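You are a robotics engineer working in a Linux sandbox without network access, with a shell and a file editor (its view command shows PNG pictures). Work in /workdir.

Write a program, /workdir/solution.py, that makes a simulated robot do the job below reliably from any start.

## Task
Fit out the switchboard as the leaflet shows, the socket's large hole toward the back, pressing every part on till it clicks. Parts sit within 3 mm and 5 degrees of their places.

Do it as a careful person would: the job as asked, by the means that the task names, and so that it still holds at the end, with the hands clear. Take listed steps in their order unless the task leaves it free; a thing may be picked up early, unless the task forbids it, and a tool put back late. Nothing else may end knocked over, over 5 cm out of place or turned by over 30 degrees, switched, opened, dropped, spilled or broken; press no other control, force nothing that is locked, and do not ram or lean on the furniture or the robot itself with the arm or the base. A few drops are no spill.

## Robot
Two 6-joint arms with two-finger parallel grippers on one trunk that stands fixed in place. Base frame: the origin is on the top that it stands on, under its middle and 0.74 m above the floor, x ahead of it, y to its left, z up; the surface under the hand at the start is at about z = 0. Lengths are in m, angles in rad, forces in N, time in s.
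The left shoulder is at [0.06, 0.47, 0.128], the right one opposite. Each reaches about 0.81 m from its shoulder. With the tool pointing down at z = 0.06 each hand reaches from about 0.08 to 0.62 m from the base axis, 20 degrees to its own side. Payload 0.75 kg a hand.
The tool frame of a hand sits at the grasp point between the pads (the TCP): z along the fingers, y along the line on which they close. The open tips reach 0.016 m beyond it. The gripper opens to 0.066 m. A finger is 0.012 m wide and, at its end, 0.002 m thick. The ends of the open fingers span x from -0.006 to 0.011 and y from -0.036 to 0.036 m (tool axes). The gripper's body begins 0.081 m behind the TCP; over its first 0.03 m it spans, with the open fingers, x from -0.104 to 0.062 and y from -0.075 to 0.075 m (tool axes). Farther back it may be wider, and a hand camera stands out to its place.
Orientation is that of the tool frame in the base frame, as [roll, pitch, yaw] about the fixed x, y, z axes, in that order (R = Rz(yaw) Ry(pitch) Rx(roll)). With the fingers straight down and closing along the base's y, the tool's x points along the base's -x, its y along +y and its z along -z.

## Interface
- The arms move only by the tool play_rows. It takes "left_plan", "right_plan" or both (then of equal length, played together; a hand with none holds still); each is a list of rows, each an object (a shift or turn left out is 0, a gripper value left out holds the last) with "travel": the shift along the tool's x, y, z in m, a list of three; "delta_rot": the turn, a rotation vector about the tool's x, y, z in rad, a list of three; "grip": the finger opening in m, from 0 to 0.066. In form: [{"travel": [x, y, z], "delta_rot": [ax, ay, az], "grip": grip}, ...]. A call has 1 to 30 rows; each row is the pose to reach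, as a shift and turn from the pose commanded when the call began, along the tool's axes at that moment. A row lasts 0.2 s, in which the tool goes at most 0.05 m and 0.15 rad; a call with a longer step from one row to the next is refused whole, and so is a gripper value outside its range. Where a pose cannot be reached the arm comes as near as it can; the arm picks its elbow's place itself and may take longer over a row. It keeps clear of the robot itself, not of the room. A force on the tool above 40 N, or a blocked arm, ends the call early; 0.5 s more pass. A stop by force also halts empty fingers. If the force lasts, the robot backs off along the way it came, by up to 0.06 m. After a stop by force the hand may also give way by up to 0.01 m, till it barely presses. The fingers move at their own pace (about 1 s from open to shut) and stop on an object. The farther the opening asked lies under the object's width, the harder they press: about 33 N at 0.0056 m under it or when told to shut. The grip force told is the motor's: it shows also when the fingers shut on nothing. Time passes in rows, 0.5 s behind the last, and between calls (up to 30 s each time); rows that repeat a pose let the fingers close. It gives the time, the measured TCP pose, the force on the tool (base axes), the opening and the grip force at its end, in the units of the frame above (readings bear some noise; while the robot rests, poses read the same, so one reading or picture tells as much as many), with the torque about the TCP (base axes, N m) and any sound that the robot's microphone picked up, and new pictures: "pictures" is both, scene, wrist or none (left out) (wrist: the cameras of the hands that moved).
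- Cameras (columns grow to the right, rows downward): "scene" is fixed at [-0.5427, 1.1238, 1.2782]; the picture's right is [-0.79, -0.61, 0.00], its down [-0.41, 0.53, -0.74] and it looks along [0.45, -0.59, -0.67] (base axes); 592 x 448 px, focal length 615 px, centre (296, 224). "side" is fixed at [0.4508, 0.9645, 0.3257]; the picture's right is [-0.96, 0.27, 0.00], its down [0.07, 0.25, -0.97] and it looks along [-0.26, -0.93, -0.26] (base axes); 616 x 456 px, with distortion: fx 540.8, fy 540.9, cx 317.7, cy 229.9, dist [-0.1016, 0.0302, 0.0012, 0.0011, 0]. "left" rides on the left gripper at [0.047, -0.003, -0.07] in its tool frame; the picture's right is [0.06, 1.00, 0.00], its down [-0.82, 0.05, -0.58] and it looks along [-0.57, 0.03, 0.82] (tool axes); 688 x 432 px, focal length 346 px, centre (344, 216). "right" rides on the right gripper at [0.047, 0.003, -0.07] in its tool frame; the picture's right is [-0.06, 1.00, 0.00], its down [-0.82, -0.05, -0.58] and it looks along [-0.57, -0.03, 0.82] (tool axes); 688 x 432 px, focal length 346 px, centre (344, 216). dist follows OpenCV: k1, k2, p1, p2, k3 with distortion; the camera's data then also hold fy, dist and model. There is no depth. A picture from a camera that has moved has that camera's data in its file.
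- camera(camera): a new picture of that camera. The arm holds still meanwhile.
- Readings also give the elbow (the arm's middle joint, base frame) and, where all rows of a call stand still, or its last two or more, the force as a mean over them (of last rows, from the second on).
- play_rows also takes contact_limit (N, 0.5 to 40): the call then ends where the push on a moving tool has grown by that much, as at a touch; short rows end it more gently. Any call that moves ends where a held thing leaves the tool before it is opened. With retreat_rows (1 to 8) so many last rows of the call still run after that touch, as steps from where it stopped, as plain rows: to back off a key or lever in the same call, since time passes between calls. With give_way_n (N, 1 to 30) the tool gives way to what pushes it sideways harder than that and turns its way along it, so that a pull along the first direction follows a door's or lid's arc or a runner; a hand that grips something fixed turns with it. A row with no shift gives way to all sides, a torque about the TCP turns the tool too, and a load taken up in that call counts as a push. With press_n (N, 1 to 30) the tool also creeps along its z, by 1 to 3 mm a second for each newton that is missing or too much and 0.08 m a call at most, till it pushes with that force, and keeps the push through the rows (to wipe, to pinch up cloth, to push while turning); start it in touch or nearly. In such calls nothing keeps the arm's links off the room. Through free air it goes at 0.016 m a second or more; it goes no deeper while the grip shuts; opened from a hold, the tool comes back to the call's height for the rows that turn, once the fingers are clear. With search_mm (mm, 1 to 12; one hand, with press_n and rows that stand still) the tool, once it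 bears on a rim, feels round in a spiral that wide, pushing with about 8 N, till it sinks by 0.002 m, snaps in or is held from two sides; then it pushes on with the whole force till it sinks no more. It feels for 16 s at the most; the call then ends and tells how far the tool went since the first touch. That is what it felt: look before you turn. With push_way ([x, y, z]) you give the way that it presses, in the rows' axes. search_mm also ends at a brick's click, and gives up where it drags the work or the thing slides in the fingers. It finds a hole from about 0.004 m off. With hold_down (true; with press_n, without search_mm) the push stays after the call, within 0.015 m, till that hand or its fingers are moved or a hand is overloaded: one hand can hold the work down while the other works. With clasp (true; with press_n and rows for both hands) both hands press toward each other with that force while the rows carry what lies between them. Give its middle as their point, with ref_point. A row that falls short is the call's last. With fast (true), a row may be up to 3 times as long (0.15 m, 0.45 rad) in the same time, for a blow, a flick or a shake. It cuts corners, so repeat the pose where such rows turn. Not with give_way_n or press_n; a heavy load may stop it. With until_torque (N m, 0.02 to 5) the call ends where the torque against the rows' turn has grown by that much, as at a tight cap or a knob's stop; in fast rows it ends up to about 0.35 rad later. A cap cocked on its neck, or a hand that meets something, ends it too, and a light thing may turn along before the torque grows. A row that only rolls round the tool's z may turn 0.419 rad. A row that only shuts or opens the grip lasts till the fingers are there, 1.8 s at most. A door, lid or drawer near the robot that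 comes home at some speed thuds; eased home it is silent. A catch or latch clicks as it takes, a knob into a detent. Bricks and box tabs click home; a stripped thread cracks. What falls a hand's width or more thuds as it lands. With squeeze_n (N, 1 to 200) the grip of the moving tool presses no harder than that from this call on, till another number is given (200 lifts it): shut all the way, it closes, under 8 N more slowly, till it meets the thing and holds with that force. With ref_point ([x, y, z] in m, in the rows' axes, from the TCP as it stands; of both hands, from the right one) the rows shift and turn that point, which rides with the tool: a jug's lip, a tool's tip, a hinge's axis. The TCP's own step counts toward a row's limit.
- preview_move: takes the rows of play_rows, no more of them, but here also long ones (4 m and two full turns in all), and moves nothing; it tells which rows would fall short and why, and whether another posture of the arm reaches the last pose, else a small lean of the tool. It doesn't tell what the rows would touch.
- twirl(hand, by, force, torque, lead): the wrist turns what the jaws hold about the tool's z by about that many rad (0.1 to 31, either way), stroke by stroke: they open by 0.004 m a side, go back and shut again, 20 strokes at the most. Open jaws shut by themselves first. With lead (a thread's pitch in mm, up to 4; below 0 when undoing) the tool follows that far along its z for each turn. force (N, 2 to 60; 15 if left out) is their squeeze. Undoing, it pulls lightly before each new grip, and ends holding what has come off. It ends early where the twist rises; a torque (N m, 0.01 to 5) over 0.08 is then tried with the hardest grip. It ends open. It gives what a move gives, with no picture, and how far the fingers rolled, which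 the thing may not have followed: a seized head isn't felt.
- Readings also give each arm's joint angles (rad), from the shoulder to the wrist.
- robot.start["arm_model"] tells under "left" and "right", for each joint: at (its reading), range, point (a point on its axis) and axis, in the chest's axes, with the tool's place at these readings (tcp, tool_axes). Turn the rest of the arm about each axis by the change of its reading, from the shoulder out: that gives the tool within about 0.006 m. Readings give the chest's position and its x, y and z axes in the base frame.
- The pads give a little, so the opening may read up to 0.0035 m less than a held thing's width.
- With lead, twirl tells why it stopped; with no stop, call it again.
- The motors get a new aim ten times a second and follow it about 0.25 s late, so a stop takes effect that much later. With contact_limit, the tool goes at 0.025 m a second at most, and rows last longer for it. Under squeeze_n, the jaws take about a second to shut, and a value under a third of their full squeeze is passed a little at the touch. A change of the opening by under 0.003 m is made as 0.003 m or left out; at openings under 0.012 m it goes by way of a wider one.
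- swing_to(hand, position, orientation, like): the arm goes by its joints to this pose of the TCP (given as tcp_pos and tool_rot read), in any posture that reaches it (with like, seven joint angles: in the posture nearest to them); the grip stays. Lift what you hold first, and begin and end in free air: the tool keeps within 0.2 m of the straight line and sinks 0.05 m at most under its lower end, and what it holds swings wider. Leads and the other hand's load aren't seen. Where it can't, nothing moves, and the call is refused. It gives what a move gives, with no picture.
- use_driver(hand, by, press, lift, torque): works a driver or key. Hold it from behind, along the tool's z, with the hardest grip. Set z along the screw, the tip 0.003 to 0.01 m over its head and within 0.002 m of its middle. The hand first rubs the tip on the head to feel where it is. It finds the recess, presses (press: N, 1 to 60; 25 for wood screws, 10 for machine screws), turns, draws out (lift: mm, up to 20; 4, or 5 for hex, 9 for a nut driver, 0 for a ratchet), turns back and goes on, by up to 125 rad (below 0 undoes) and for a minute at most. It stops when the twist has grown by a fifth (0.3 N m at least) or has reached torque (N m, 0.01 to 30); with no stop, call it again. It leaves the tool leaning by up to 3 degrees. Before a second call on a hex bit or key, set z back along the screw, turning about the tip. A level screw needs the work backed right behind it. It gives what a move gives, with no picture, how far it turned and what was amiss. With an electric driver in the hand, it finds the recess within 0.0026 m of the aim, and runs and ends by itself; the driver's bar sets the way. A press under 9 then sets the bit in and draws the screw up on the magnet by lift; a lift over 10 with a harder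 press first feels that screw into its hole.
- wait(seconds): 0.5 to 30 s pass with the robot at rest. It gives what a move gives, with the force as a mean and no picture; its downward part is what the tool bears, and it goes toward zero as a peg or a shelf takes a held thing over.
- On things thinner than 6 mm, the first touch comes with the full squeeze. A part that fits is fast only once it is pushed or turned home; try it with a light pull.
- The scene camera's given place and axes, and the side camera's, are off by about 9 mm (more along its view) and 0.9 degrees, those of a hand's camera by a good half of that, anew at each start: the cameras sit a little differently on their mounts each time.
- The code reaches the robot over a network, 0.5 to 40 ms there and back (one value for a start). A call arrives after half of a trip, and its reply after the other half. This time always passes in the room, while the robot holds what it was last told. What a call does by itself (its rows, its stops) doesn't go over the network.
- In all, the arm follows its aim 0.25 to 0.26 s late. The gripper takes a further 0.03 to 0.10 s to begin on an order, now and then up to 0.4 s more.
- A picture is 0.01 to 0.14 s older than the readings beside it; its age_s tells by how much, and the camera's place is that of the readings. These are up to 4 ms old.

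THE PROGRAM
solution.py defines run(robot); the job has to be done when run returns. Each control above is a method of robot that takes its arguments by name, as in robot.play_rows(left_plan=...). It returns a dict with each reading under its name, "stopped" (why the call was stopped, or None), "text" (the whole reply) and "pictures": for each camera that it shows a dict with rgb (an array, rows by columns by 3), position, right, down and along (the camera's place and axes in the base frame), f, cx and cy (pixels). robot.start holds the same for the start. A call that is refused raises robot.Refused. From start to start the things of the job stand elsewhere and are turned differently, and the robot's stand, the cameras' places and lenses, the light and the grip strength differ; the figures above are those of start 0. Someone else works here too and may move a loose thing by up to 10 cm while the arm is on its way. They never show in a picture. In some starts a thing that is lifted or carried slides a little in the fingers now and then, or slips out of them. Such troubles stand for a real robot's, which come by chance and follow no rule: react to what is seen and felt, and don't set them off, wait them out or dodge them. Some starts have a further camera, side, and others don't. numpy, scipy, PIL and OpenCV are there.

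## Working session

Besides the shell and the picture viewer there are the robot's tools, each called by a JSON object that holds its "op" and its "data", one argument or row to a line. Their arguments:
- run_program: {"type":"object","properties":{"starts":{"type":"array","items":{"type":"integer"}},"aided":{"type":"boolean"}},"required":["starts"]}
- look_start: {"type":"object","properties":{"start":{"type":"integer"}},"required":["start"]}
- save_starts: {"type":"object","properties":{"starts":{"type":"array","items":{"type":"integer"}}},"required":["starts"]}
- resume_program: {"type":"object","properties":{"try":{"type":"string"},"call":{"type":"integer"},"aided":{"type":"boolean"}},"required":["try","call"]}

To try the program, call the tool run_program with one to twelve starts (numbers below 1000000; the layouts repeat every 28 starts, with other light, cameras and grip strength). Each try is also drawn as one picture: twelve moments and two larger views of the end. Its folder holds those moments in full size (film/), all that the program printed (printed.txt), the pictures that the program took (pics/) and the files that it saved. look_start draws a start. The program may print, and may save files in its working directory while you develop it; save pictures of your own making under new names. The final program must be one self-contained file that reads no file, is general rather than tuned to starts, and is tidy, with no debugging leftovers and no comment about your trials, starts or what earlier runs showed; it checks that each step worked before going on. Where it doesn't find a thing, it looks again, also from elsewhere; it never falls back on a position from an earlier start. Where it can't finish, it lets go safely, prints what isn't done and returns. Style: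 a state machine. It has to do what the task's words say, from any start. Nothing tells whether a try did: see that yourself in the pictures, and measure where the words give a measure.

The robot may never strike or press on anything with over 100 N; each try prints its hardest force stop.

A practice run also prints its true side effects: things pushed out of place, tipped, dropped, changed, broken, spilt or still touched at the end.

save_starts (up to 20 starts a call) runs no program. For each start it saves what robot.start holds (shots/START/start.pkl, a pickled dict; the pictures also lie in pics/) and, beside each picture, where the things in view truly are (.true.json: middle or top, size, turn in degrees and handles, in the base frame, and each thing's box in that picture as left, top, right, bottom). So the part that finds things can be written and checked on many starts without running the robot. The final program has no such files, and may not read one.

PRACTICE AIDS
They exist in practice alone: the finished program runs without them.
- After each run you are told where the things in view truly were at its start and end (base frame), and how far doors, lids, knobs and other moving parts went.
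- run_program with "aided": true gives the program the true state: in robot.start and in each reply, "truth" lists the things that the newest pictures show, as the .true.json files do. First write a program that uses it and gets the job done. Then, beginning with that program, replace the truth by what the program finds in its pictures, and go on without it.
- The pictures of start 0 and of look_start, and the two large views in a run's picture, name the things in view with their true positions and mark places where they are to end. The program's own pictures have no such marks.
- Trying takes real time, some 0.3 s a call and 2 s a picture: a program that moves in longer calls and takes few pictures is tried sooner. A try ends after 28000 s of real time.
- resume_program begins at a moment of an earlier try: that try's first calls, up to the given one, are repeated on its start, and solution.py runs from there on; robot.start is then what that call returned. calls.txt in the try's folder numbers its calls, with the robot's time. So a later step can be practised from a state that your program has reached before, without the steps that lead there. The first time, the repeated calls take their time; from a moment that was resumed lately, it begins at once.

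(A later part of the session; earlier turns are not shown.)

```bash
cd /workdir/dev; sed -n 270,325p src/80_job.py; cat src/70_plan.py
```

```text
    def square_up(self, part):
        """The regulator's face is nearly square: which way its body lies shows only from the side."""
        poses, votes = (part.T, spun(part.T, np.pi / 2)), 0
        for yaw in (-45, 45, 0):
            side = np.round((self.arm.bearing(part.middle) + yaw * DEG - heading(part.T)) / (np.pi / 2)) * np.pi / 2
            view = self.look_at(part.middle, 150, heading(part.T) + side + (yaw == 0) * np.pi / 4, -25 * DEG)
            same, other = (max(fit[0] for fit in edge_fits(SHAPES[part.kind], T, [view], (2, 2, 2, 0.3, 0.3, 2), 8))
                           for T in poses)
            votes += other - same
            log('   square', '%.3f %.3f' % (same, other), 'view %.0f' % (np.arccos(unit(view.camera[:3, 3] - part.middle)[2]) / DEG), 'heading %.0f' % (heading(part.T) / DEG), truth(part))  # dev
            if abs(votes) > 0.12:
                break
        part.T = poses[int(votes > 0)]

    def inspect(self):
        seen = self.part
        self.part = self.look_closely(seen)
        if self.part is None:
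            self.trail = seen.middle if self.may_be_next(seen) and not self.bench.on_box(seen.middle) else None
            raise Trouble(f'the {seen.kind} is not where it was seen')
        if not self.may_be_next(self.part):
            raise Trouble(f'from near by, that is the {self.part.kind}')
        if self.part.kind == 'regulator':
            self.square_up(self.part)
        return State.PLAN

    def plan(self):
        self.planner = Planner(self.bench, self.arms, self.part, self.step, self.shunned)
        grip = self.planner.first_grip()
        if self.part.failures >= (3 if grip else 1):
            return State.SHOVE
        if grip is None:
            raise Trouble(f'no grip on the {self.part.kind} leads to its place')
        arm, self.grasp = grip
        self.use(arm)
        return State.PICK

    # ------------------------------------------------------------ handling a part

    def shove(self):
        arm, sweep = self.planner.stroke(self.random)
        self.use(arm)
        arm.grip(0)
        self.travel(arm.above(sweep[0], 45))
        self.setbacks += 2
        self.trail = self.part.middle + gap(sweep[0], sweep[-1])[:3] / 2
        self.bench.loose.remove(self.part)
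        self.bench.fallen.add(self.part.kind)
        arm.go(arm.above(sweep[0], 15), within=2.5, pace=8)
        log('   shove', self.part.middle, 'tip', (sweep[0] @ pose(Z * TIP))[:3, 3], 'by', gap(sweep[0], sweep[-1])[:3], 'lean %.0f' % (np.arccos(-sweep[0][2, 2]) / DEG))  # dev
        for tool in sweep:
            arm.go(tool, pace=6)
            log('      ', gap(tool, arm.tool)[:3], arm.force)  # dev
        arm.rise(60, pace=8)
        return State.SEARCH
# ---------------------------------------------------------------- choosing grips

@dataclass
class Grasp:
    T: np.ndarray     # the tool in the part's frame
    width: float
    cost: float       # how poor a hold it is
    seating: float    # and how poor for seating the part


def face_piece(kind):
    """The lowest and highest corner of the piece that a part is held by."""
    return SHAPES[kind].bounds[0 if kind in ('knob', 'frame') else 1]


def seating_cost(kind, T, grace=0.0):
    """A part is seated with the fingers at its ends and the hand nearly straight over it."""
    lean = np.arccos(np.clip(-T[2, 2], -1, 1))
    return (lean / (12 * DEG)) ** 2 if lean < 27 * DEG + grace and (kind == 'knob' or abs(T[1, 1]) > 0.9) else np.inf


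@cache
def grasps_for(kind):
    """The grips on a part's face piece, from all sides; in need, also from face to back."""
    shape = SHAPES[kind]
    level, grasps = face_piece(kind)[1][2] / 2, []
    if kind == 'knob':
        ways = [(pose(Z * level, rot(Z * spin * DEG)), shape.size[1], 0) for spin in range(0, 180, 30)]
    else:
        ways = [(pose(Z * level), shape.size[1], 0)]
    if kind not in ('knob', 'frame'):
        ways += [(pose(Z * level, rot(Z * np.pi / 2)), shape.size[0], 3),
                 (pose(shape.middle, rot(X * np.pi / 2)), shape.size[2], 6)]
    for (centre, width, cost), flip, pitch in itertools.product(ways, (0, np.pi), np.arange(-180, 180, 7.5) * DEG):
        from_above = abs(pitch) < 27 * DEG and not cost   # then the tips must stay clear of the box when it is seated
        depth = (0.2 if kind == 'frame' else 0.4) * level - 3 * abs(np.sin(pitch)) if from_above else 4.0
        T = centre @ pose(axes=down(flip, pitch)) @ pose((-2.2, 0, depth - TIP))
        grasps.append(Grasp(T, width, cost, seating_cost(kind, T)))
    return grasps


def clamped(hold, grasp):
    """A part's pose in the tool frame once the fingers have centred and squared it."""
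    ideal = inv(grasp.T)
    miss = gap(ideal, hold)
    return moved(ideal, miss[:3] * (1, 0, 1), miss[3:] * (0, 1, 0))


def turns_alike(kind):
    """The turns about its face's normal after which a part looks the same."""
    return np.arange(0, 360, {'socket': 360, 'knob': 15}.get(kind, 180)) * DEG


class Planner:
    """Finds the cheapest series of moves that takes a part to its seat. Where one move can't do it,
    the part is set down on the way: to stand it up, to turn it, or for the other hand."""

    EXTRA_MOVE = 12

    def __init__(self, bench, arms, part, step, shunned):
        self.bench, self.arms, self.part, self.shunned = bench, arms, part, shunned
        self.grasps = grasps_for(part.kind)
        self.pointing = np.array([grasp.T[:3, 2] for grasp in self.grasps])
        self.obstacles = bench.obstacles(but=part)
        self.seats = [spun(bench.level_box @ LEAFLET[step][1], angle) for angle in turns_alike(part.kind)]

    def cost(self, arm, T, grasp):
        """What it costs to have the hand at a part that stands at T."""
        tool = T @ grasp.T
        if -tool[2, 2] < np.cos(56 * DEG) or apart(T[:, 3], arm.shoulder) > 740:
            return np.inf
        opening = grasp.width + 6
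        room = min(arm.room_at(tool, opening), arm.room_at(arm.above(tool, 45), opening) + 0.02)
        clear = self.obstacles.clearance(tool, hand_points(opening)) if room > 0.03 else -np.inf
        if clear < -1.5:
            return np.inf
        failures = sum(name == arm.name and np.linalg.norm(gap(tool, other) * (1, 1, 1, 100, 100, 100)) < 30
                       for name, other in self.shunned)
        return (np.arccos(min(-tool[2, 2], 1)) / (30 * DEG)) ** 2 + 0.3 / room + 5 * np.exp(-clear / 3) + 5 * failures

    def costs(self, T):
        costs = np.full((len(self.arms), len(self.grasps)), np.inf)
        for k in np.flatnonzero(self.pointing @ T[2, :3] < -0.5):
            costs[:, k] = [self.cost(arm, T, self.grasps[k]) + self.grasps[k].cost for arm in self.arms]
        return costs

    def seating(self, arm, grasp):
        """The cost of seating the part out of this grip, and the way round to do it."""
        if np.isinf(grasp.seating):
            return np.inf, None
        return min(((self.cost(arm, T, grasp) + grasp.seating, T) for T in self.seats), key=lambda way: way[0])

    @cached_property
    def finishing(self):
        return np.array([[self.seating(arm, grasp)[0] for grasp in self.grasps] for arm in self.arms])

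    @cached_property
    def stages(self):
        """Poses to set the part down in, the costs of all grips there, and the cost from there to the end."""
        kind, up = self.part.kind, self.part.T[2, :3]
        present = np.argmax([abs(rest[2, :2]) @ abs(up[:2]) + rest[2, 2] * up[2] for rest in rests(kind)])
        ways = [rests(kind)[k] for k in sorted({0, min(present, 1), present})]
        needed = np.linalg.norm(SHAPES[kind].size[:2]) / 2 * (0.7 if kind == 'frame' else 1) + 8
        poses = [laid(kind, rest, yaw, place) for place, room in self.bench.free_places(self.part) if room > needed
                 for rest in ways for yaw in range(0, 30 if kind == 'knob' and abs(rest[2, 2]) > 0.9 else 360, 30)]
        costs = np.array([self.costs(T) for T in poses]).reshape(-1, *self.finishing.shape)
        onward = self.finishing
        for _ in range(4):
            rest = (costs + onward).min((1, 2), initial=np.inf) + self.EXTRA_MOVE
            onward = np.minimum(self.finishing, (costs + rest[:, None, None]).min(0, initial=np.inf))
        return poses, onward, rest

    def first_grip(self):
        """The arm and the grasp to begin with; None if no grip leads to the seat."""
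        here = self.costs(self.part.T)
        total = here + self.finishing
        if total.min() > self.EXTRA_MOVE + 6:
            total = here + self.stages[1]
        if np.isinf(total.min()):
            return None
        arm, grasp = np.unravel_index(total.argmin(), total.shape)
        log('   plan cost %.1f (here %.1f, direct %.1f)' % (total.min(), here[arm, grasp], (here + self.finishing).min()))  # dev
        return self.arms[arm], self.grasps[grasp]

    def destination(self, arm, grasp, may_seat=True):
        """Where to take the part that is held like this (None if no place will do), and whether that is its seat."""
        cost, seat = self.seating(arm, grasp) if may_seat else (np.inf, None)
        if cost > self.EXTRA_MOVE + 3:
            poses, _, rest = self.stages
            totals = [self.cost(arm, T, grasp) + min(onward, 1000) for T, onward in zip(poses, rest)]
            if min(totals, default=np.inf) < cost:
                return poses[np.argmin(totals)], False
        return (None, False) if np.isinf(cost) else (seat, True)

    def shoves(self):
        """Ways to shove the part, each a shift and the point to push at. Those come first that leave it
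        on the freest ground, and that neither spin nor tip it."""
        body, places, shoves = self.part.points(7), self.bench.free_places(self.part), []
        for bearing, length in itertools.product(np.arange(0, 360, 15) * DEG, (50, 90, 150)):
            shift = rot(Z * bearing) @ X * length
            clear = [self.obstacles.distances(body + shift * share).min() for share in np.linspace(0, 1, 9)]
            if min(clear) > min(clear[0], 0) - 2:
                nearest = min((apart(self.part.middle + shift, place) for place, _ in places), default=0)
                stubbed = self.bench.over_ground(body + shift).min() < -3
                cost = 0.2 * nearest + 0.05 * length + 25 * stubbed - min(clear[-1], 30)
                levers = abs(np.cross(body - self.part.middle, unit(shift))[:, 2]) + body[:, 2] / 2
                shoves += [(cost + lever, shift, point) for lever, point in zip(levers, body)]
        return [shove[1:] for shove in sorted(shoves, key=lambda shove: shove[0])]

    def stroke(self, random):
        """The best shove that shut fingers can give: the arm, and the tool's poses along the stroke."""
        fingers, itself = hand_points(1), Obstacles([(SHAPES[self.part.kind], self.part.T)], [])
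        for (shift, point), _, arm in itertools.product(self.shoves()[:4000], range(3), self.arms):
            tips = np.linspace(point - unit(shift) * 12, point + shift, 6) - Z * 3
            axes = rot(random.normal(size=3) * (0.25, 0.25, 0)) @ down(random.uniform(-np.pi, np.pi))
            sweep = [pose(tip, axes) @ pose(-Z * TIP) for tip in tips]
            descent = [arm.above(sweep[0], height) for height in (0, 15, 45)]
            if (all(itself.clearance(T, fingers) > 1 for T in descent) and self.bench.over_ground(tips).min() > 2.5
                    and all(arm.room_at(T, 1) > 0.03 and self.obstacles.clearance(T, fingers) > 1
                            for T in sweep + descent)):
                return arm, sweep
        raise Trouble(f'the fingers cannot get at the {self.part.kind}')
```

```bash
cd /workdir/dev; cat src/60_bench.py src/25_parts.py src/20_shape.py
```

```text
# ---------------------------------------------------------------- the table and what is on it

CELL = 5
MAP = np.dstack([*np.mgrid[0:621:CELL, -620:621:CELL], np.full((125, 249), 3)])   # points on the table
GROUND_HEIGHTS = (0, 6)   # of the table, and of the boards on it
SHEET = Shape().block(rect(100, 420, 50), 0, 282, 'white')   # the leaflet's stand, from the middle of its foot
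SHEET_LEAN = turn(Y * 20 * DEG)
BREADTH = 600             # the hands stay within this of the robot's middle
NEAR_EDGE = -40           # where the table ends, behind the robot's middle


class Obstacles:
    """Tells how near the hand comes to shapes at their poses, to the table and to the robot's own body."""

    def __init__(self, things, pillars):
        blocks = [(T @ pose((low + high) / 2), (high - low) / 2) for shape, T in things for low, high in shape.bounds]
        self.poses, self.halves = (np.array(column) for column in zip(*blocks))
        self.spans = (abs(self.poses[:, :3, :3]) * self.halves[:, None]).sum(2)
        self.pillars = pillars

    def distances(self, points):
        """From each point to the nearest thing; beyond 40 mm it is not told exactly."""
        middles = self.poses[:, :3, 3]
        near = ((middles - self.spans < points.max(0) + 40) & (middles + self.spans > points.min(0) - 40)).all(1)
        local = (points - middles[near, None]) @ self.poses[near, :3, :3]
        x, y, z = points.T
        pillars = [np.maximum(np.hypot(x - a, y - b) - radius, z - top) for a, b, radius, top in self.pillars]
        return np.min([(abs(local) - self.halves[near, None]).max(2).min(0, initial=40), BREADTH - abs(y), *pillars], 0)

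    def clearance(self, tool, points):
        """The least distance that the points (in the tool frame) keep beyond their margins."""
        world, margins = carry(tool, points[:, :3]), points[:, 3]
        return (np.minimum(self.distances(world), world[:, 2] + 4 - margins / 3) - margins).min()


class Bench:
    """What is known of the box, the loose parts, the leaflet and the bare ground between them."""

    def __init__(self, shoulders):
        self.shoulders = shoulders
        self.pillars = [(0, 0, 35, 500), (0, 0, 52, 45)]   # the robot's trunk and feet: x, y, radius and top
        self.pillars += [(x, y, *size) for x, y, _ in shoulders for size in ((106, 85), (70, 170))]
        self.box = pose((270, 0, BOX_HEIGHT), rot(-Z * np.pi / 2))   # where the search for it begins
        self.sheet = pose((390, 0, 0)) @ SHEET_LEAN                  # kept clear of until it is seen
        self.done = []
        self.loose = []
        self.fallen = set()   # kinds that may lie in any way
        self.ground = np.full((2, *MAP.shape[:2]), np.nan)

    @property
    def board(self):
        return board(tuple(self.done))

    @property
    def level_box(self):
        return pose((*self.box[:2, 3], BOX_HEIGHT), rot(Z * heading(self.box)))

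    @property
    def missing(self):
        return [kind for step, (kind, _) in enumerate(LEAFLET) if step not in self.done]

    def lacks(self, kind):
        return sum(part.kind == kind for part in self.loose) < self.missing.count(kind)

    @property
    def ways(self):
        return ways_to_lie(self.missing, self.fallen)

    def obstacles(self, parts=True, but=None):
        loose = [(SHAPES[part.kind], part.T) for part in self.loose if parts and part is not but]
        return Obstacles([(self.board, self.level_box), (SHEET, self.sheet)] + loose, self.pillars)

    def map_ground(self, view):
        points = MAP.reshape(-1, 3)
        pixels = view.pixels(points)
        seen = view.sees(pixels) & (np.linalg.norm(points - view.camera[:3, 3], axis=1) < 480)
        columns, rows = pixels[seen].round().astype(int).T
        new, known = view.likeness[:2, rows, columns], self.ground.reshape(2, -1)
        known[:, seen] = np.where(np.isnan(known[:, seen]), new, (known[:, seen] + new) / 2)

    def over_ground(self, points):
        """How high each point is over the table or a board."""
        blue = ndimage.map_coordinates(np.nan_to_num(self.ground[1]), (points - MAP[0, 0]).T[:2] / CELL, order=0)
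        return points[:, 2] - np.take(GROUND_HEIGHTS, blue > 0.5)

    def find_sheet(self):
        """Finds the leaflet as the long straight-edged patch that hides the table behind the box."""
        bare, best = np.nan_to_num(self.ground.sum(0) - 0.5).astype(np.float32), 0.1
        around = np.dstack(np.mgrid[-260:261:CELL, -260:261:CELL])
        for yaw in np.arange(-24, 25, 2) * DEG:
            x, y = (around @ rot(Z * yaw)[:2, :2]).transpose(2, 0, 1)
            weights = ((abs(x) < 40) & (abs(y) < 240)) * np.where((x > 0) & (abs(y) < 210), -1, 1)
            scores = cv2.filter2D(bare, -1, (weights / abs(weights).sum()).astype(np.float32),
                                  borderType=cv2.BORDER_CONSTANT) * (MAP[..., 0] > 330)
            if scores.max() > best:
                best, (x, y, _) = scores.max(), MAP.reshape(-1, 3)[scores.argmax()]
                self.sheet = pose((x, y, 0), rot(Z * yaw)) @ SHEET_LEAN
        log('   sheet', self.sheet[:2, 3], heading(self.sheet) / DEG, best)  # dev

    def masked(self, view):
        """The view with the box, the leaflet, the robot's feet and the floor left out."""
        view.cover_shape(self.board, self.level_box)
        view.cover(carry(self.sheet, raised(rect(1, 430), 0, 150)))
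        for x, y, foot, column in [(0, 0, 100, 94)] + [(x, y, 196, 123) for x, y, _ in self.shoulders]:
            view.cover(raised(disc(foot, x, y), 0, 10))
            view.cover(raised(disc(column, x, y), 0, 120))
        for y in range(-500, 501, 200):
            view.cover(raised(rect(200, 200, NEAR_EDGE - 100, y), 0))
        return view

    def on_box(self, point):
        x, y, z = carry(inv(self.level_box), point)
        return abs(x) < 110 and abs(y) < 88 and z > -15

    def box_as_ground(self, view):
        """The view with the box counted as ground wherever it looks as it should."""
        painted = view.paint(self.board, self.level_box, 0, view.blind.shape[::-1])
        view.ground = np.where(painted, np.take_along_axis(view.likeness, painted[None], 0)[0], view.ground)
        return view

    def is_possible(self, part):
        """Whether a part can lie like that: on the box it rests on something, and not inside a mounted part."""
        points = part.points(5)
        distances = self.obstacles(parts=False).distances(points)
        return not self.on_box(part.middle) or distances.min() < 5 and (distances[points[:, 2] > BOX_HEIGHT] > -3).all()

    def take_stock(self, views, centre=None, radius=np.inf):
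        """Brings the list of loose parts up to date, as far as the views show the table round a point."""
        fixed = self.obstacles(parts=False)

        def within(point):
            x, y, _ = carry(inv(self.sheet @ inv(SHEET_LEAN)), point)
            on_table = NEAR_EDGE + 5 < point[0] < 540 and abs(point[1]) < 560 and (x < 0 or abs(y) > 235)
            near = centre is None or apart(point, centre) < radius
            return on_table and near and fixed.distances(raised(point[None], 10))[0] > 3

        def gone(part):
            for view in views:
                pixels = view.pixels(part.points(8))
                columns, rows = pixels[view.sees(pixels)].round().astype(int).T
                if len(rows) > 0.6 * len(pixels) and view.ground[rows, columns].mean() > 0.7:
                    return True
            return False

        found = [part for view in views for part in find_parts(view, self.ways, within)]
        self.loose = distinct(found + [part for part in self.loose if not gone(part)])

    def free_places(self, but):
        """Points on flat, bare ground, each with how far that reaches round it; the roomiest first."""
        points = MAP.reshape(-1, 3) * (1, 1, 3)
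        clear = (self.obstacles(but=but).distances(points) > 3).reshape(MAP.shape[:2])
        bare = [ndimage.median_filter(np.nan_to_num(ground), 3) > 0.55 for ground in self.ground]
        rooms = np.array([ndimage.distance_transform_edt(np.pad(one & clear, 1))[1:-1, 1:-1] * CELL for one in bare])
        room = rooms.max(0) * (MAP[..., 0] > 90) * (MAP[..., 0] < 390) * (abs(MAP[..., 1]) < 420)
        for x, y, _ in self.shoulders:
            room *= np.hypot(MAP[..., 0] - x, MAP[..., 1] - y) > 240
        places = []
        while room.max() >= 35 and len(places) < 14:
            at = np.unravel_index(room.argmax(), room.shape)
            places.append((np.array([*MAP[at][:2], GROUND_HEIGHTS[rooms[:, at[0], at[1]].argmax()]]), room[at]))
            room[np.linalg.norm(MAP - MAP[at], axis=2) < 65] = 0
        return places


PITCH = 22.5        # from one pocket to the next
ROW = 37.9          # from the middle of the box to the middle of a row
BOX_HEIGHT = 38.0


def module(colour, cells=1):
    """A body for the pocket below z = 0, and a faceplate above it."""
    return (Shape().block(rect(18.5 + PITCH * (cells - 1), 37.3), -15, 2, 'black')
            .block(rect(22.1 * cells, 45), 0, 10, colour, 0.9))


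def frame():
    shape = Shape().walls(rect(165, 58), 0, 9, 'gold', 0.4).walls(rect(135.6, 46.2)[::-1], 0, 9, 'gold')
    for side in (-1, 1):
        shape.block(rect(165, 5.9, 0, side * 26.05), 0, 9, 'gold', edged=False)
        shape.block(rect(14.7, 58, side * 75.15, 0), 0, 9, 'gold', edged=False)
    return shape


def regulator():
    shape = module('grey', 2).block(disc(5.4, corners=12), 8, 19.4, 'gold')
    for dot in disc(36, corners=8):
        shape.mark(disc(2.8, *dot, 6), 10, 'white')
    return shape


SHAPES = {
    'main': module('red').block(rect(16, 34), 8, 12.6, 'red', edged=False),
    'switch': module('white').block(rect(16, 34), 8, 12.6, 'white', edged=False),
    'bell': module('white').block(disc(17.7), 8, 14.2, 'green', 1),
    'neon': module('black').block(rect(14, 26.4), 8, 13, 'orange', 1),
    'base': module('black').mark(rect(11.7, 29.7), 10, 'dark'),
    'regulator': regulator(),
    'socket': (module('ivory', 2).mark(disc(7.3, 0, 11.2, 12), 10, 'black')
               .mark(disc(5.3, 9.3, -10.5, 12), 10, 'black').mark(disc(5.3, -9.3, -10.5, 12), 10, 'black')),
    'knob': Shape().block(disc(28), 0, 14.7, 'black', 0.55).mark(disc(20.5), 15.4, 'chrome'),
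    'carrier': (Shape().block(rect(10.4, 28.4), -7, 2, 'gold').block(rect(16, 34), 0, 14, 'white', 1.6)
                .mark(rect(4, 20), 14.2, 'red')),
    'frame': frame(),
}

# The leaflet's steps: what goes where in the box's frame (x to the right, y to the back, z = 0 on its top).
LEAFLET = [(kind, pose((cells * PITCH, row * ROW, z))) for kind, cells, row, z in (
    ('main', -2.5, 1, 0), ('base', -1.5, 1, 0), ('neon', -0.5, 1, 0), ('switch', 0.5, 1, 0), ('regulator', 2, 1, 0),
    ('socket', -2, -1, 0), ('switch', -0.5, -1, 0), ('switch', 0.5, -1, 0), ('switch', 1.5, -1, 0),
    ('bell', 2.5, -1, 0), ('knob', 2, 1, 11), ('carrier', -1.5, 1, 10), ('frame', 0, 1, 0), ('frame', 0, -1, 0))]
POCKET_WIDTHS = {'regulator': 41.7, 'socket': 41.7, **dict.fromkeys(('main', 'base', 'neon', 'switch', 'bell'), 19.2)}


@cache
def board(done):
    """The box with the parts of these steps on it."""
    shape = Shape().block(rect(199.4, 155.5), -BOX_HEIGHT, -21, 'wood', 2.5).block(rect(175, 138.8), -21, 0, 'steel')
    shape.mark(rect(99.8, 11.8), 0.3, 'yellow')
    for step, (kind, seat) in enumerate(LEAFLET):
        if step in done:
            shape.add(SHAPES[kind], seat[:3, 3])
        elif kind in POCKET_WIDTHS:
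            shape.mark(rect(POCKET_WIDTHS[kind], 38.1, *seat[:2, 3]), 0, 'black')
    return shape


# ---------------------------------------------------------------- models

# Colours as (log red/green, log blue/green, log green): mean, and spread.
COLOURS = {
    'table': ((-0.165, -0.13, 4.85), (0.035, 0.04, 0.33)),
    'board': ((-0.165, 0.27, 4.45), (0.05, 0.06, 0.30)),
    'white': ((0.02, -0.05, 5.25), (0.04, 0.045, 0.28)),
    'ivory': ((0.035, -0.13, 5.25), (0.04, 0.05, 0.28)),
    'grey': ((0.0, 0.0, 4.95), (0.035, 0.035, 0.22)),
    'steel': ((0.0, 0.0, 4.85), (0.04, 0.05, 0.38)),
    'chrome': ((0.0, 0.02, 5.1), (0.05, 0.06, 0.45)),
    'black': ((-0.02, 0.02, 3.70), (0.055, 0.085, 0.40)),
    'dark': ((-0.02, 0.02, 3.50), (0.06, 0.09, 0.35)),
    'red': ((0.82, -0.07, 4.35), (0.22, 0.08, 0.45)),
    'orange': ((0.50, -0.70, 4.75), (0.12, 0.24, 0.30)),
    'gold': ((0.16, -0.45, 4.80), (0.045, 0.12, 0.42)),
    'yellow': ((0.15, -1.10, 5.05), (0.05, 0.24, 0.28)),
    'green': ((-0.68, -0.44, 4.85), (0.19, 0.10, 0.32)),
    'wood': ((0.19, -0.13, 4.30), (0.08, 0.08, 0.28)),
}
PALETTE = list(COLOURS)


class Shape:
    """A thing made of convex blocks and flat marks, stacked along its z axis."""

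    def __init__(self):
        self.pieces = []   # corners, colour, whether it is a flat mark
        self.solids = []   # face normals, face offsets
        self.lines = []    # two ends, the two faces' normals, bevel, colour, whether flat

    def block(self, outline, low, high, colour, bevel=0.0, edged=True):
        sides = self._normals(outline)
        self.pieces.append((raised(outline, low, high), PALETTE.index(colour), False))
        self.solids.append((np.vstack([sides, Z, -Z]), np.r_[(sides[:, :2] * outline).sum(1), high, -low]))
        return self.walls(outline, low, high, colour, bevel) if edged else self

    def walls(self, outline, low, high, colour, bevel=0.0):
        """The edges of a block, or of a hole if the outline runs clockwise."""
        sides = self._normals(outline)
        before = np.roll(sides, 1, 0)
        mitre = (sides + before) / (1 + (sides * before).sum(1, keepdims=True))
        core = outline - bevel * mitre[:, :2]
        lower, upper = raised(core, low + bevel), raised(core, high - bevel)
        for i in range(len(core)):
            self.lines += [(upper[i - 1], upper[i], Z, before[i], bevel, colour, False),
                           (lower[i - 1], lower[i], -Z, before[i], bevel, colour, False),
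                           (lower[i], upper[i], before[i], sides[i], bevel, colour, False)]
        return self

    def mark(self, outline, z, colour):
        corners = raised(outline, z + 0.01)
        self.pieces.append((corners, PALETTE.index(colour), True))
        for a, b, side in zip(corners, np.roll(corners, -1, 0), self._normals(outline)):
            self.lines.append((a, b, Z, side, 0.0, colour, True))
        return self

    def add(self, other, shift):
        self.pieces += [(corners + shift, *rest) for corners, *rest in other.pieces]
        self.solids += [(normals, offsets + normals @ shift) for normals, offsets in other.solids]
        self.lines += [(a + shift, b + shift, *rest) for a, b, *rest in other.lines]

    @staticmethod
    def _normals(outline):
        d = np.roll(outline, -1, 0) - outline
        return unit(np.c_[d[:, 1], -d[:, 0], np.zeros(len(d))])

    @cached_property
    def edges(self):
        *geometry, colours, flat = zip(*self.lines)
        return [np.array(column) for column in (*geometry, [PALETTE.index(c) for c in colours], flat)]

    @cached_property
    def corners(self):
        return np.vstack([corners for corners, _, _ in self.pieces])

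    @cached_property
    def middle(self):
        return (self.corners.min(0) + self.corners.max(0)) / 2

    @cached_property
    def size(self):
        return np.ptp(self.corners, axis=0)

    @cached_property
    def bounds(self):
        """The lowest and highest corner of each block."""
        return [(corners.min(0), corners.max(0)) for corners, _, flat in self.pieces if not flat]

    def hides(self, points, eye):
        """Which points cannot be seen from the eye (both in the shape's frame)."""
        hidden = np.zeros(len(points), bool)
        for normals, offsets in self.solids:
            pace = (eye - points) @ normals.T
            reach = (offsets - 0.2 - points @ normals.T) / np.where(abs(pace) < 1e-9, 1e-9, pace)
            enter = np.where(pace < 0, reach, 0).max(1)
            hidden |= np.where(pace >= 0, reach, 1).min(1) > np.maximum(enter, 0)
        return hidden
```

```bash
cd /workdir/dev; cat src/35_search.py; cat src/10_geom.py
```

```text
def nudge(window, shape, T, steps, axes=(X, Y, Z)):
    """Turns a shape about its middle, step by step, as long as it matches the window better."""
    best = window.match(shape, T)
    for step, axis in itertools.product(steps, axes):
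        for sign in (1, -1):
            spin = pose(shape.middle) @ turn(axis * step * sign) @ pose(-shape.middle)
            tried = window.match(shape, best[2] @ spin)
            if tried[0] > best[0]:
                best = tried
                break
    return best


def find_box(view, guess, shape):
    """The box's pose in a view, searched for widely round the guess; None if it isn't seen standing on the table."""
    window = Window(view, guess[:3, 3], 260, 0.4)
    tries = [window.match(shape, moved(guess, Z * rise, Z * yaw * DEG))
             for yaw in range(-40, 41, 5) for rise in (-20, 0, 20)]
    best, best_met = None, 0.55
    for _, _, T in sorted(tries, key=lambda found: -found[0])[:4]:
        T = nudge(window, shape, T, (4 * DEG, 2 * DEG))[2]
        T = fit_edges(shape, T, [view], (20, 20, 20, 5, 5, 5), 16)[0]
        for pockets in (0, -1, 1):
            found, met = fit_edges(shape, T @ pose(X * pockets * PITCH), [view], (9, 9, 9, 3, 3, 3), 6)
            if met > best_met and tilt(found) < 20 * DEG and abs(found[2, 3] - BOX_HEIGHT) < 50:
                best, best_met = found, met
        if best_met > 0.75:
            break
    log('   find_box %.2f' % best_met)  # dev
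    return best


@dataclass(eq=False)
class Sighting:
    kind: str
    T: np.ndarray
    score: float      # how well its colours fit, in mm2
    share: float      # and as a share of the best possible
    met: float = 0.0  # the share of its edges met in a near view
    failures: int = 0   # tries to pick it up

    @property
    def middle(self):
        return carry(self.T, SHAPES[self.kind].middle)

    def points(self, pitch):
        return carry(self.T, np.vstack([lattice(*piece, pitch) for piece in SHAPES[self.kind].bounds]))


KEY_COLOURS = {'main': 'red', 'switch': 'white', 'bell': 'white', 'neon': 'black', 'base': 'black', 'regulator': 'grey',
               'socket': 'ivory', 'knob': 'black', 'carrier': 'white', 'frame': 'gold'}


@cache
def rests(kind):
    """A part's axes when it stands upright, and when it lies on a side, on its face, on an end."""
    side, end = np.radians((90, 90) if kind in ('knob', 'carrier', 'frame') else (84, 77))
    return [np.eye(3), rot(Y * side), rot(Y * np.pi), rot(X * end)][:1 if kind == 'frame' else 4]


def ways_to_lie(kinds, fallen):
    """Each kind with the ways in which it is looked for; one that has fallen may lie in any way."""
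    ways = [(kind, rest) for kind in sorted(set(kinds)) for rest in rests(kind)[:4 if kind in fallen else 2]]
    leaning = [rot(Y * 16 * DEG), rot(X * 35 * DEG)] if 'frame' in kinds and 'frame' in fallen else []
    return ways + [('frame', axes) for axes in leaning]


def laid(kind, rest, yaw, point):
    """A part's pose with its middle over a point on the ground."""
    shape, R = SHAPES[kind], rot(Z * yaw * DEG) @ rest
    return pose(point - np.r_[R[:2] @ shape.middle, (shape.corners @ R[2]).min()], R)


def resting_poses(kind, rest, point):
    """The same at all headings that look different."""
    last = 360 if abs(rest[2, 2]) < 0.99 or kind == 'socket' else 1 if kind == 'knob' else 180
    return [laid(kind, rest, yaw, point) for yaw in range(0, last, 6 if kind == 'frame' else 18)]


def explanations(view, point, ways, slide, expected=None):
    """The best ways to explain by its colours what the view shows round a point on the ground."""
    tries, windows = [], {}
    for kind, rest in ways:
        large = kind == 'frame'
        if large not in windows:
            windows[large] = Window(view, point + Z * 12, *((150, 0.6, 3 * slide) if large else (48, 0.8, slide)))
        window = windows[large]
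        if (window.gain(PALETTE.index(KEY_COLOURS[kind])) > 0.3).sum() >= 80 * window.per_mm ** 2:
            matches = (window.match(SHAPES[kind], T) for T in resting_poses(kind, rest, point))
            tries.append((*max(matches, key=lambda match: match[0]), kind))
    found = []
    for rank, (_, _, T, kind) in enumerate(sorted(tries, key=lambda match: -match[0])):
        if rank < 3 or kind == expected:
            steps = np.array((3, 1.5) if kind == 'frame' else (12, 8, 4)) * DEG
            score, share, T = nudge(windows[kind == 'frame'], SHAPES[kind], T, steps)
            found.append(Sighting(kind, T, score, share))
    return sorted(found, key=lambda part: -part.score)


def spots(view, weight, blur, level):
    """The points on the ground under the peaks of a map of the picture, highest first."""
    small = cv2.resize(weight * (view.blind == 0), None, fx=0.5, fy=0.5, interpolation=cv2.INTER_AREA)
    sigma = blur * view.focal / view.camera[2, 3] / 2
    smooth = cv2.GaussianBlur(small, (0, 0), sigma, borderType=cv2.BORDER_CONSTANT)
    rows, columns = np.nonzero((smooth == ndimage.maximum_filter(smooth, int(3 * sigma) + 1)) & (smooth > level))
    order = np.argsort(-smooth[rows, columns])
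    return [view.point_at((2 * columns[k], 2 * rows[k]), 15) - Z * 12 for k in order]


def find_parts(view, ways, within):
    """The loose parts that a view shows at points that pass the test `within`. Each clear find is
    left out of the view, so that its neighbours stand out."""
    found, tried, blind = [], [], view.blind.copy()
    gold = view.likeness[PALETTE.index('gold')]
    frames, others = (True, gold, 30, 0.06), (False, (1 - view.ground) * (1 - 0.7 * gold), 7, 0.5)
    for large, weight, blur, level in (frames, others, others):
        for point in spots(view, weight, blur, level):
            if not within(point) or not large and any(apart(point, other) < 12 for other in tried):
                continue
            tried += [] if large else [point]
            for part in explanations(view, point, [way for way in ways if (way[0] == 'frame') == large], 30)[:1]:
                if part.share > 0.25 and within(part.middle):
                    found.append(part)
                    if part.share > 0.5 or large and part.share > 0.35:
                        view.cover_shape(SHAPES[part.kind], part.T)
    view.blind = blind
    return distinct(found)


def same_thing(a, b):
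    if a.kind == b.kind == 'frame':
        return (abs(carry(inv(a.T), b.middle)[:2]) < (140, 45)).all()
    return 'frame' not in (a.kind, b.kind) and apart(a.middle, b.middle) < 20


def distinct(sightings):
    """Of several sightings of one thing, the best."""
    kept = []
    for one in sorted(sightings, key=lambda part: -part.score):
        if not any(same_thing(other, one) for other in kept):
            kept.append(one)
    return kept


def spun(T, angle):
    return T @ turn(Z * angle)


def settled(part):
    """The pose that a part has if it lies flat on level ground; None if it is far from any such."""
    for rest, way in itertools.product(rests(part.kind), (1, -1)):
        up = part.T[:3, :3] @ (rest[2] * (way, way, 1))
        if up[2] > np.cos(28 * DEG):
            axes = rot(unit(np.cross(up, Z)) * np.arccos(min(up[2], 1))) @ part.T[:3, :3]
            return pose(part.middle, axes) @ pose(-SHAPES[part.kind].middle)
    return None


def refine(view, part):
    """A part's likely poses, fitted to its edges in a near view, each with its merit."""
    shape = SHAPES[part.kind]
    window = Window(view, part.middle, 110 if part.kind == 'frame' else 40, 1.5, 4)
    for T in (spun(part.T, k * np.pi / 2) for k in range({'socket': 4, 'regulator': 2}.get(part.kind, 1))):
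        fits = [(1.0, fit) for fit in edge_fits(shape, T, [view], (4, 4, 4, 10, 10, 6), 16)]
        flat = settled(Sighting(part.kind, T, 0, 0))
        if flat is not None:
            fits += [(1.15, fit) for fit in edge_fits(shape, flat, [view], (3, 3, 3, 0.3, 0.3, 5))]
        for weight, (_, T, met) in fits:
            score, share, _ = window.match(shape, T)
            if met > 0.45 and share > 0.12:
                yield weight * score * met * explained(shape, T, view) ** 0.7, Sighting(part.kind, T, score, share, met)


def examine(view, point, ways, seen, possible):
    """What a near view shows at the point where a part was seen, judged by both colours and edges;
    None if nothing fits."""
    fits = [(merit * (1.1 if part.kind == seen.kind else 1), part)
            for rough in [seen, *explanations(view, point, ways, 16, seen.kind)] if rough.share > 0.1
            for merit, part in refine(view, rough) if possible(part)]
    log('   examine', *{p.kind + ' t%.0f' % round(tilt(p.T) / DEG, -1): '%s t%.0f %.0f %.2f;' % (p.kind, tilt(p.T) / DEG, m, p.met) for m, p in sorted(fits, key=lambda f: f[0])[-25:]}.values())  # dev
    return max(fits, key=lambda fit: fit[0], default=(0, None))[1]


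def find_strays(view, kind, points):
    """The likeliest poses, each with its merit, for a part that has fallen near one of these points."""
    ways = ways_to_lie([kind], [kind])
    rough = distinct([part for point in points for part in explanations(view, point, ways, 30)])
    return [fit for part in rough[:4] for fit in refine(view, part)]


def askew(change, axes):
    """Whether a turn is one that parallel pads, closing along the second of these axes, would not allow."""
    return np.linalg.norm(np.cross(change[3:], axes[:, 1])) > 4 * DEG


def find_held(view, shape, T, axes, doubt):
    """A part in the fingers: its pose, and the share of its edges met. It is taken to be within some
    mm (doubt) of T, and square to the pads, unless it clearly isn't."""
    def merit(fit):
        change = gap(T, fit[1])
        stayed = 1 / (1 + (np.linalg.norm(change[:3]) / doubt) ** 4)
        unturned = 1 / (1 + np.linalg.norm(change[3:] / DEG) ** 2)
        return explained(shape, fit[1], view) * fit[2] * (1 + stayed * (0.15 + 0.2 * unturned))

    fits = []
    for pitch, free in ((0, 0.12), (0, 4), (-12, 4), (12, 4)):
        start = moved(T, spin=axes[:, 1] * pitch * DEG)
        fits += edge_fits(shape, start, [view], (2, 0.4, 1.5, 0.25, free, 0.25), 14, axes)
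    fits += [fit for fit in edge_fits(shape, T, [view], (3, 2, 3, 8, 8, 8), 20, axes) if askew(gap(T, fit[1]), axes)]
    return max(fits, key=merit)[1:]


def recognise(view, kind, T):
    """Which of the parts of this size the view shows at T, and whether it is turned against T."""
    window = Window(view, carry(T, SHAPES[kind].middle), SHAPES[kind].size.max(), 1.5, 1)
    ways = [(other, quarters) for other in SHAPES if (SHAPES[other].size[:2] == SHAPES[kind].size[:2]).all()
            for quarters in range(4 if other == 'socket' else 1)]
    scores = [window.match(SHAPES[other], spun(T, quarters * np.pi / 2))[0] + 50 * (other == kind and not quarters)
              for other, quarters in ways]
    return ways[np.argmax(scores)]
"""Fits out the switchboard: ten modules, the knob, the fuse carrier and two frames, in the leaflet's order.

Everything is found in the hand cameras by matching simple 3-D models to the pictures. The arms misread
their own poses, so their errors are first learnt from views of the box. Then each part is looked at from
near by, picked up (and set down again if it has to be stood up, turned or passed to the other hand),
lowered into its seat and pushed till it clicks. The state machine is the class Fitter, at the end.

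Lengths are in mm, angles in rad, poses are 4 x 4 matrices.
"""
import itertools
import math
from contextlib import suppress
from dataclasses import dataclass
from enum import Enum, auto
from functools import cache, cached_property, lru_cache

import cv2
import numpy as np
from scipy import ndimage
from scipy.optimize import least_squares
from scipy.spatial.transform import Rotation

DEG = np.pi / 180
X, Y, Z = np.eye(3)


# ---------------------------------------------------------------- geometry

def rot(vector):
    return cv2.Rodrigues(np.asarray(vector, float))[0]


def rotvec(matrix):
    return Rotation.from_matrix(matrix).as_rotvec()


def unit(v):
    return v / (np.linalg.norm(v, axis=-1, keepdims=True) + 1e-12)


def pose(position=(0, 0, 0), axes=None):
    T = np.eye(4)
    T[:3, 3] = position
    if axes is not None:
        T[:3, :3] = axes
    return T


def turn(vector):
    return pose(axes=rot(vector))


def inv(T):
    return pose(-T[:3, :3].T @ T[:3, 3], T[:3, :3].T)


def carry(T, points):
    return points @ T[:3, :3].T + T[:3, 3]


def moved(T, shift=(0, 0, 0), spin=(0, 0, 0)):
    """T shifted, and turned about its own origin, both in the axes it is given in."""
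    return pose(T[:3, 3] + shift, rot(spin) @ T[:3, :3])


def gap(A, B):
    """The shift and turn that take pose A to pose B."""
    return np.r_[B[:3, 3] - A[:3, 3], rotvec(B[:3, :3] @ A[:3, :3].T)]


def tilt(T):
    return np.arccos(np.clip(T[2, 2], -1, 1))


def heading(T):
    return np.arctan2(T[1, 0] - T[0, 1], T[0, 0] + T[1, 1])


def apart(a, b):
    """The distance between two points, seen from above."""
    return np.hypot(a[0] - b[0], a[1] - b[1])


def lattice(low, high, pitch):
    steps = [np.linspace(a, b, int(np.ceil(abs(b - a) / pitch)) + 1) for a, b in zip(low, high)]
    return np.stack(np.meshgrid(*steps), -1).reshape(-1, len(steps))


def rect(width, length, x=0.0, y=0.0):
    return np.array([[-1, -1], [1, -1], [1, 1], [-1, 1]]) * (width / 2, length / 2) + (x, y)


def disc(diameter, x=0.0, y=0.0, corners=20):
    a = np.arange(corners) * 2 * np.pi / corners
    return np.c_[np.cos(a), np.sin(a)] * diameter / 2 + (x, y)


def raised(points, *heights):
    return np.vstack([np.c_[points[:, :2], np.full(len(points), z)] for z in heights])
```

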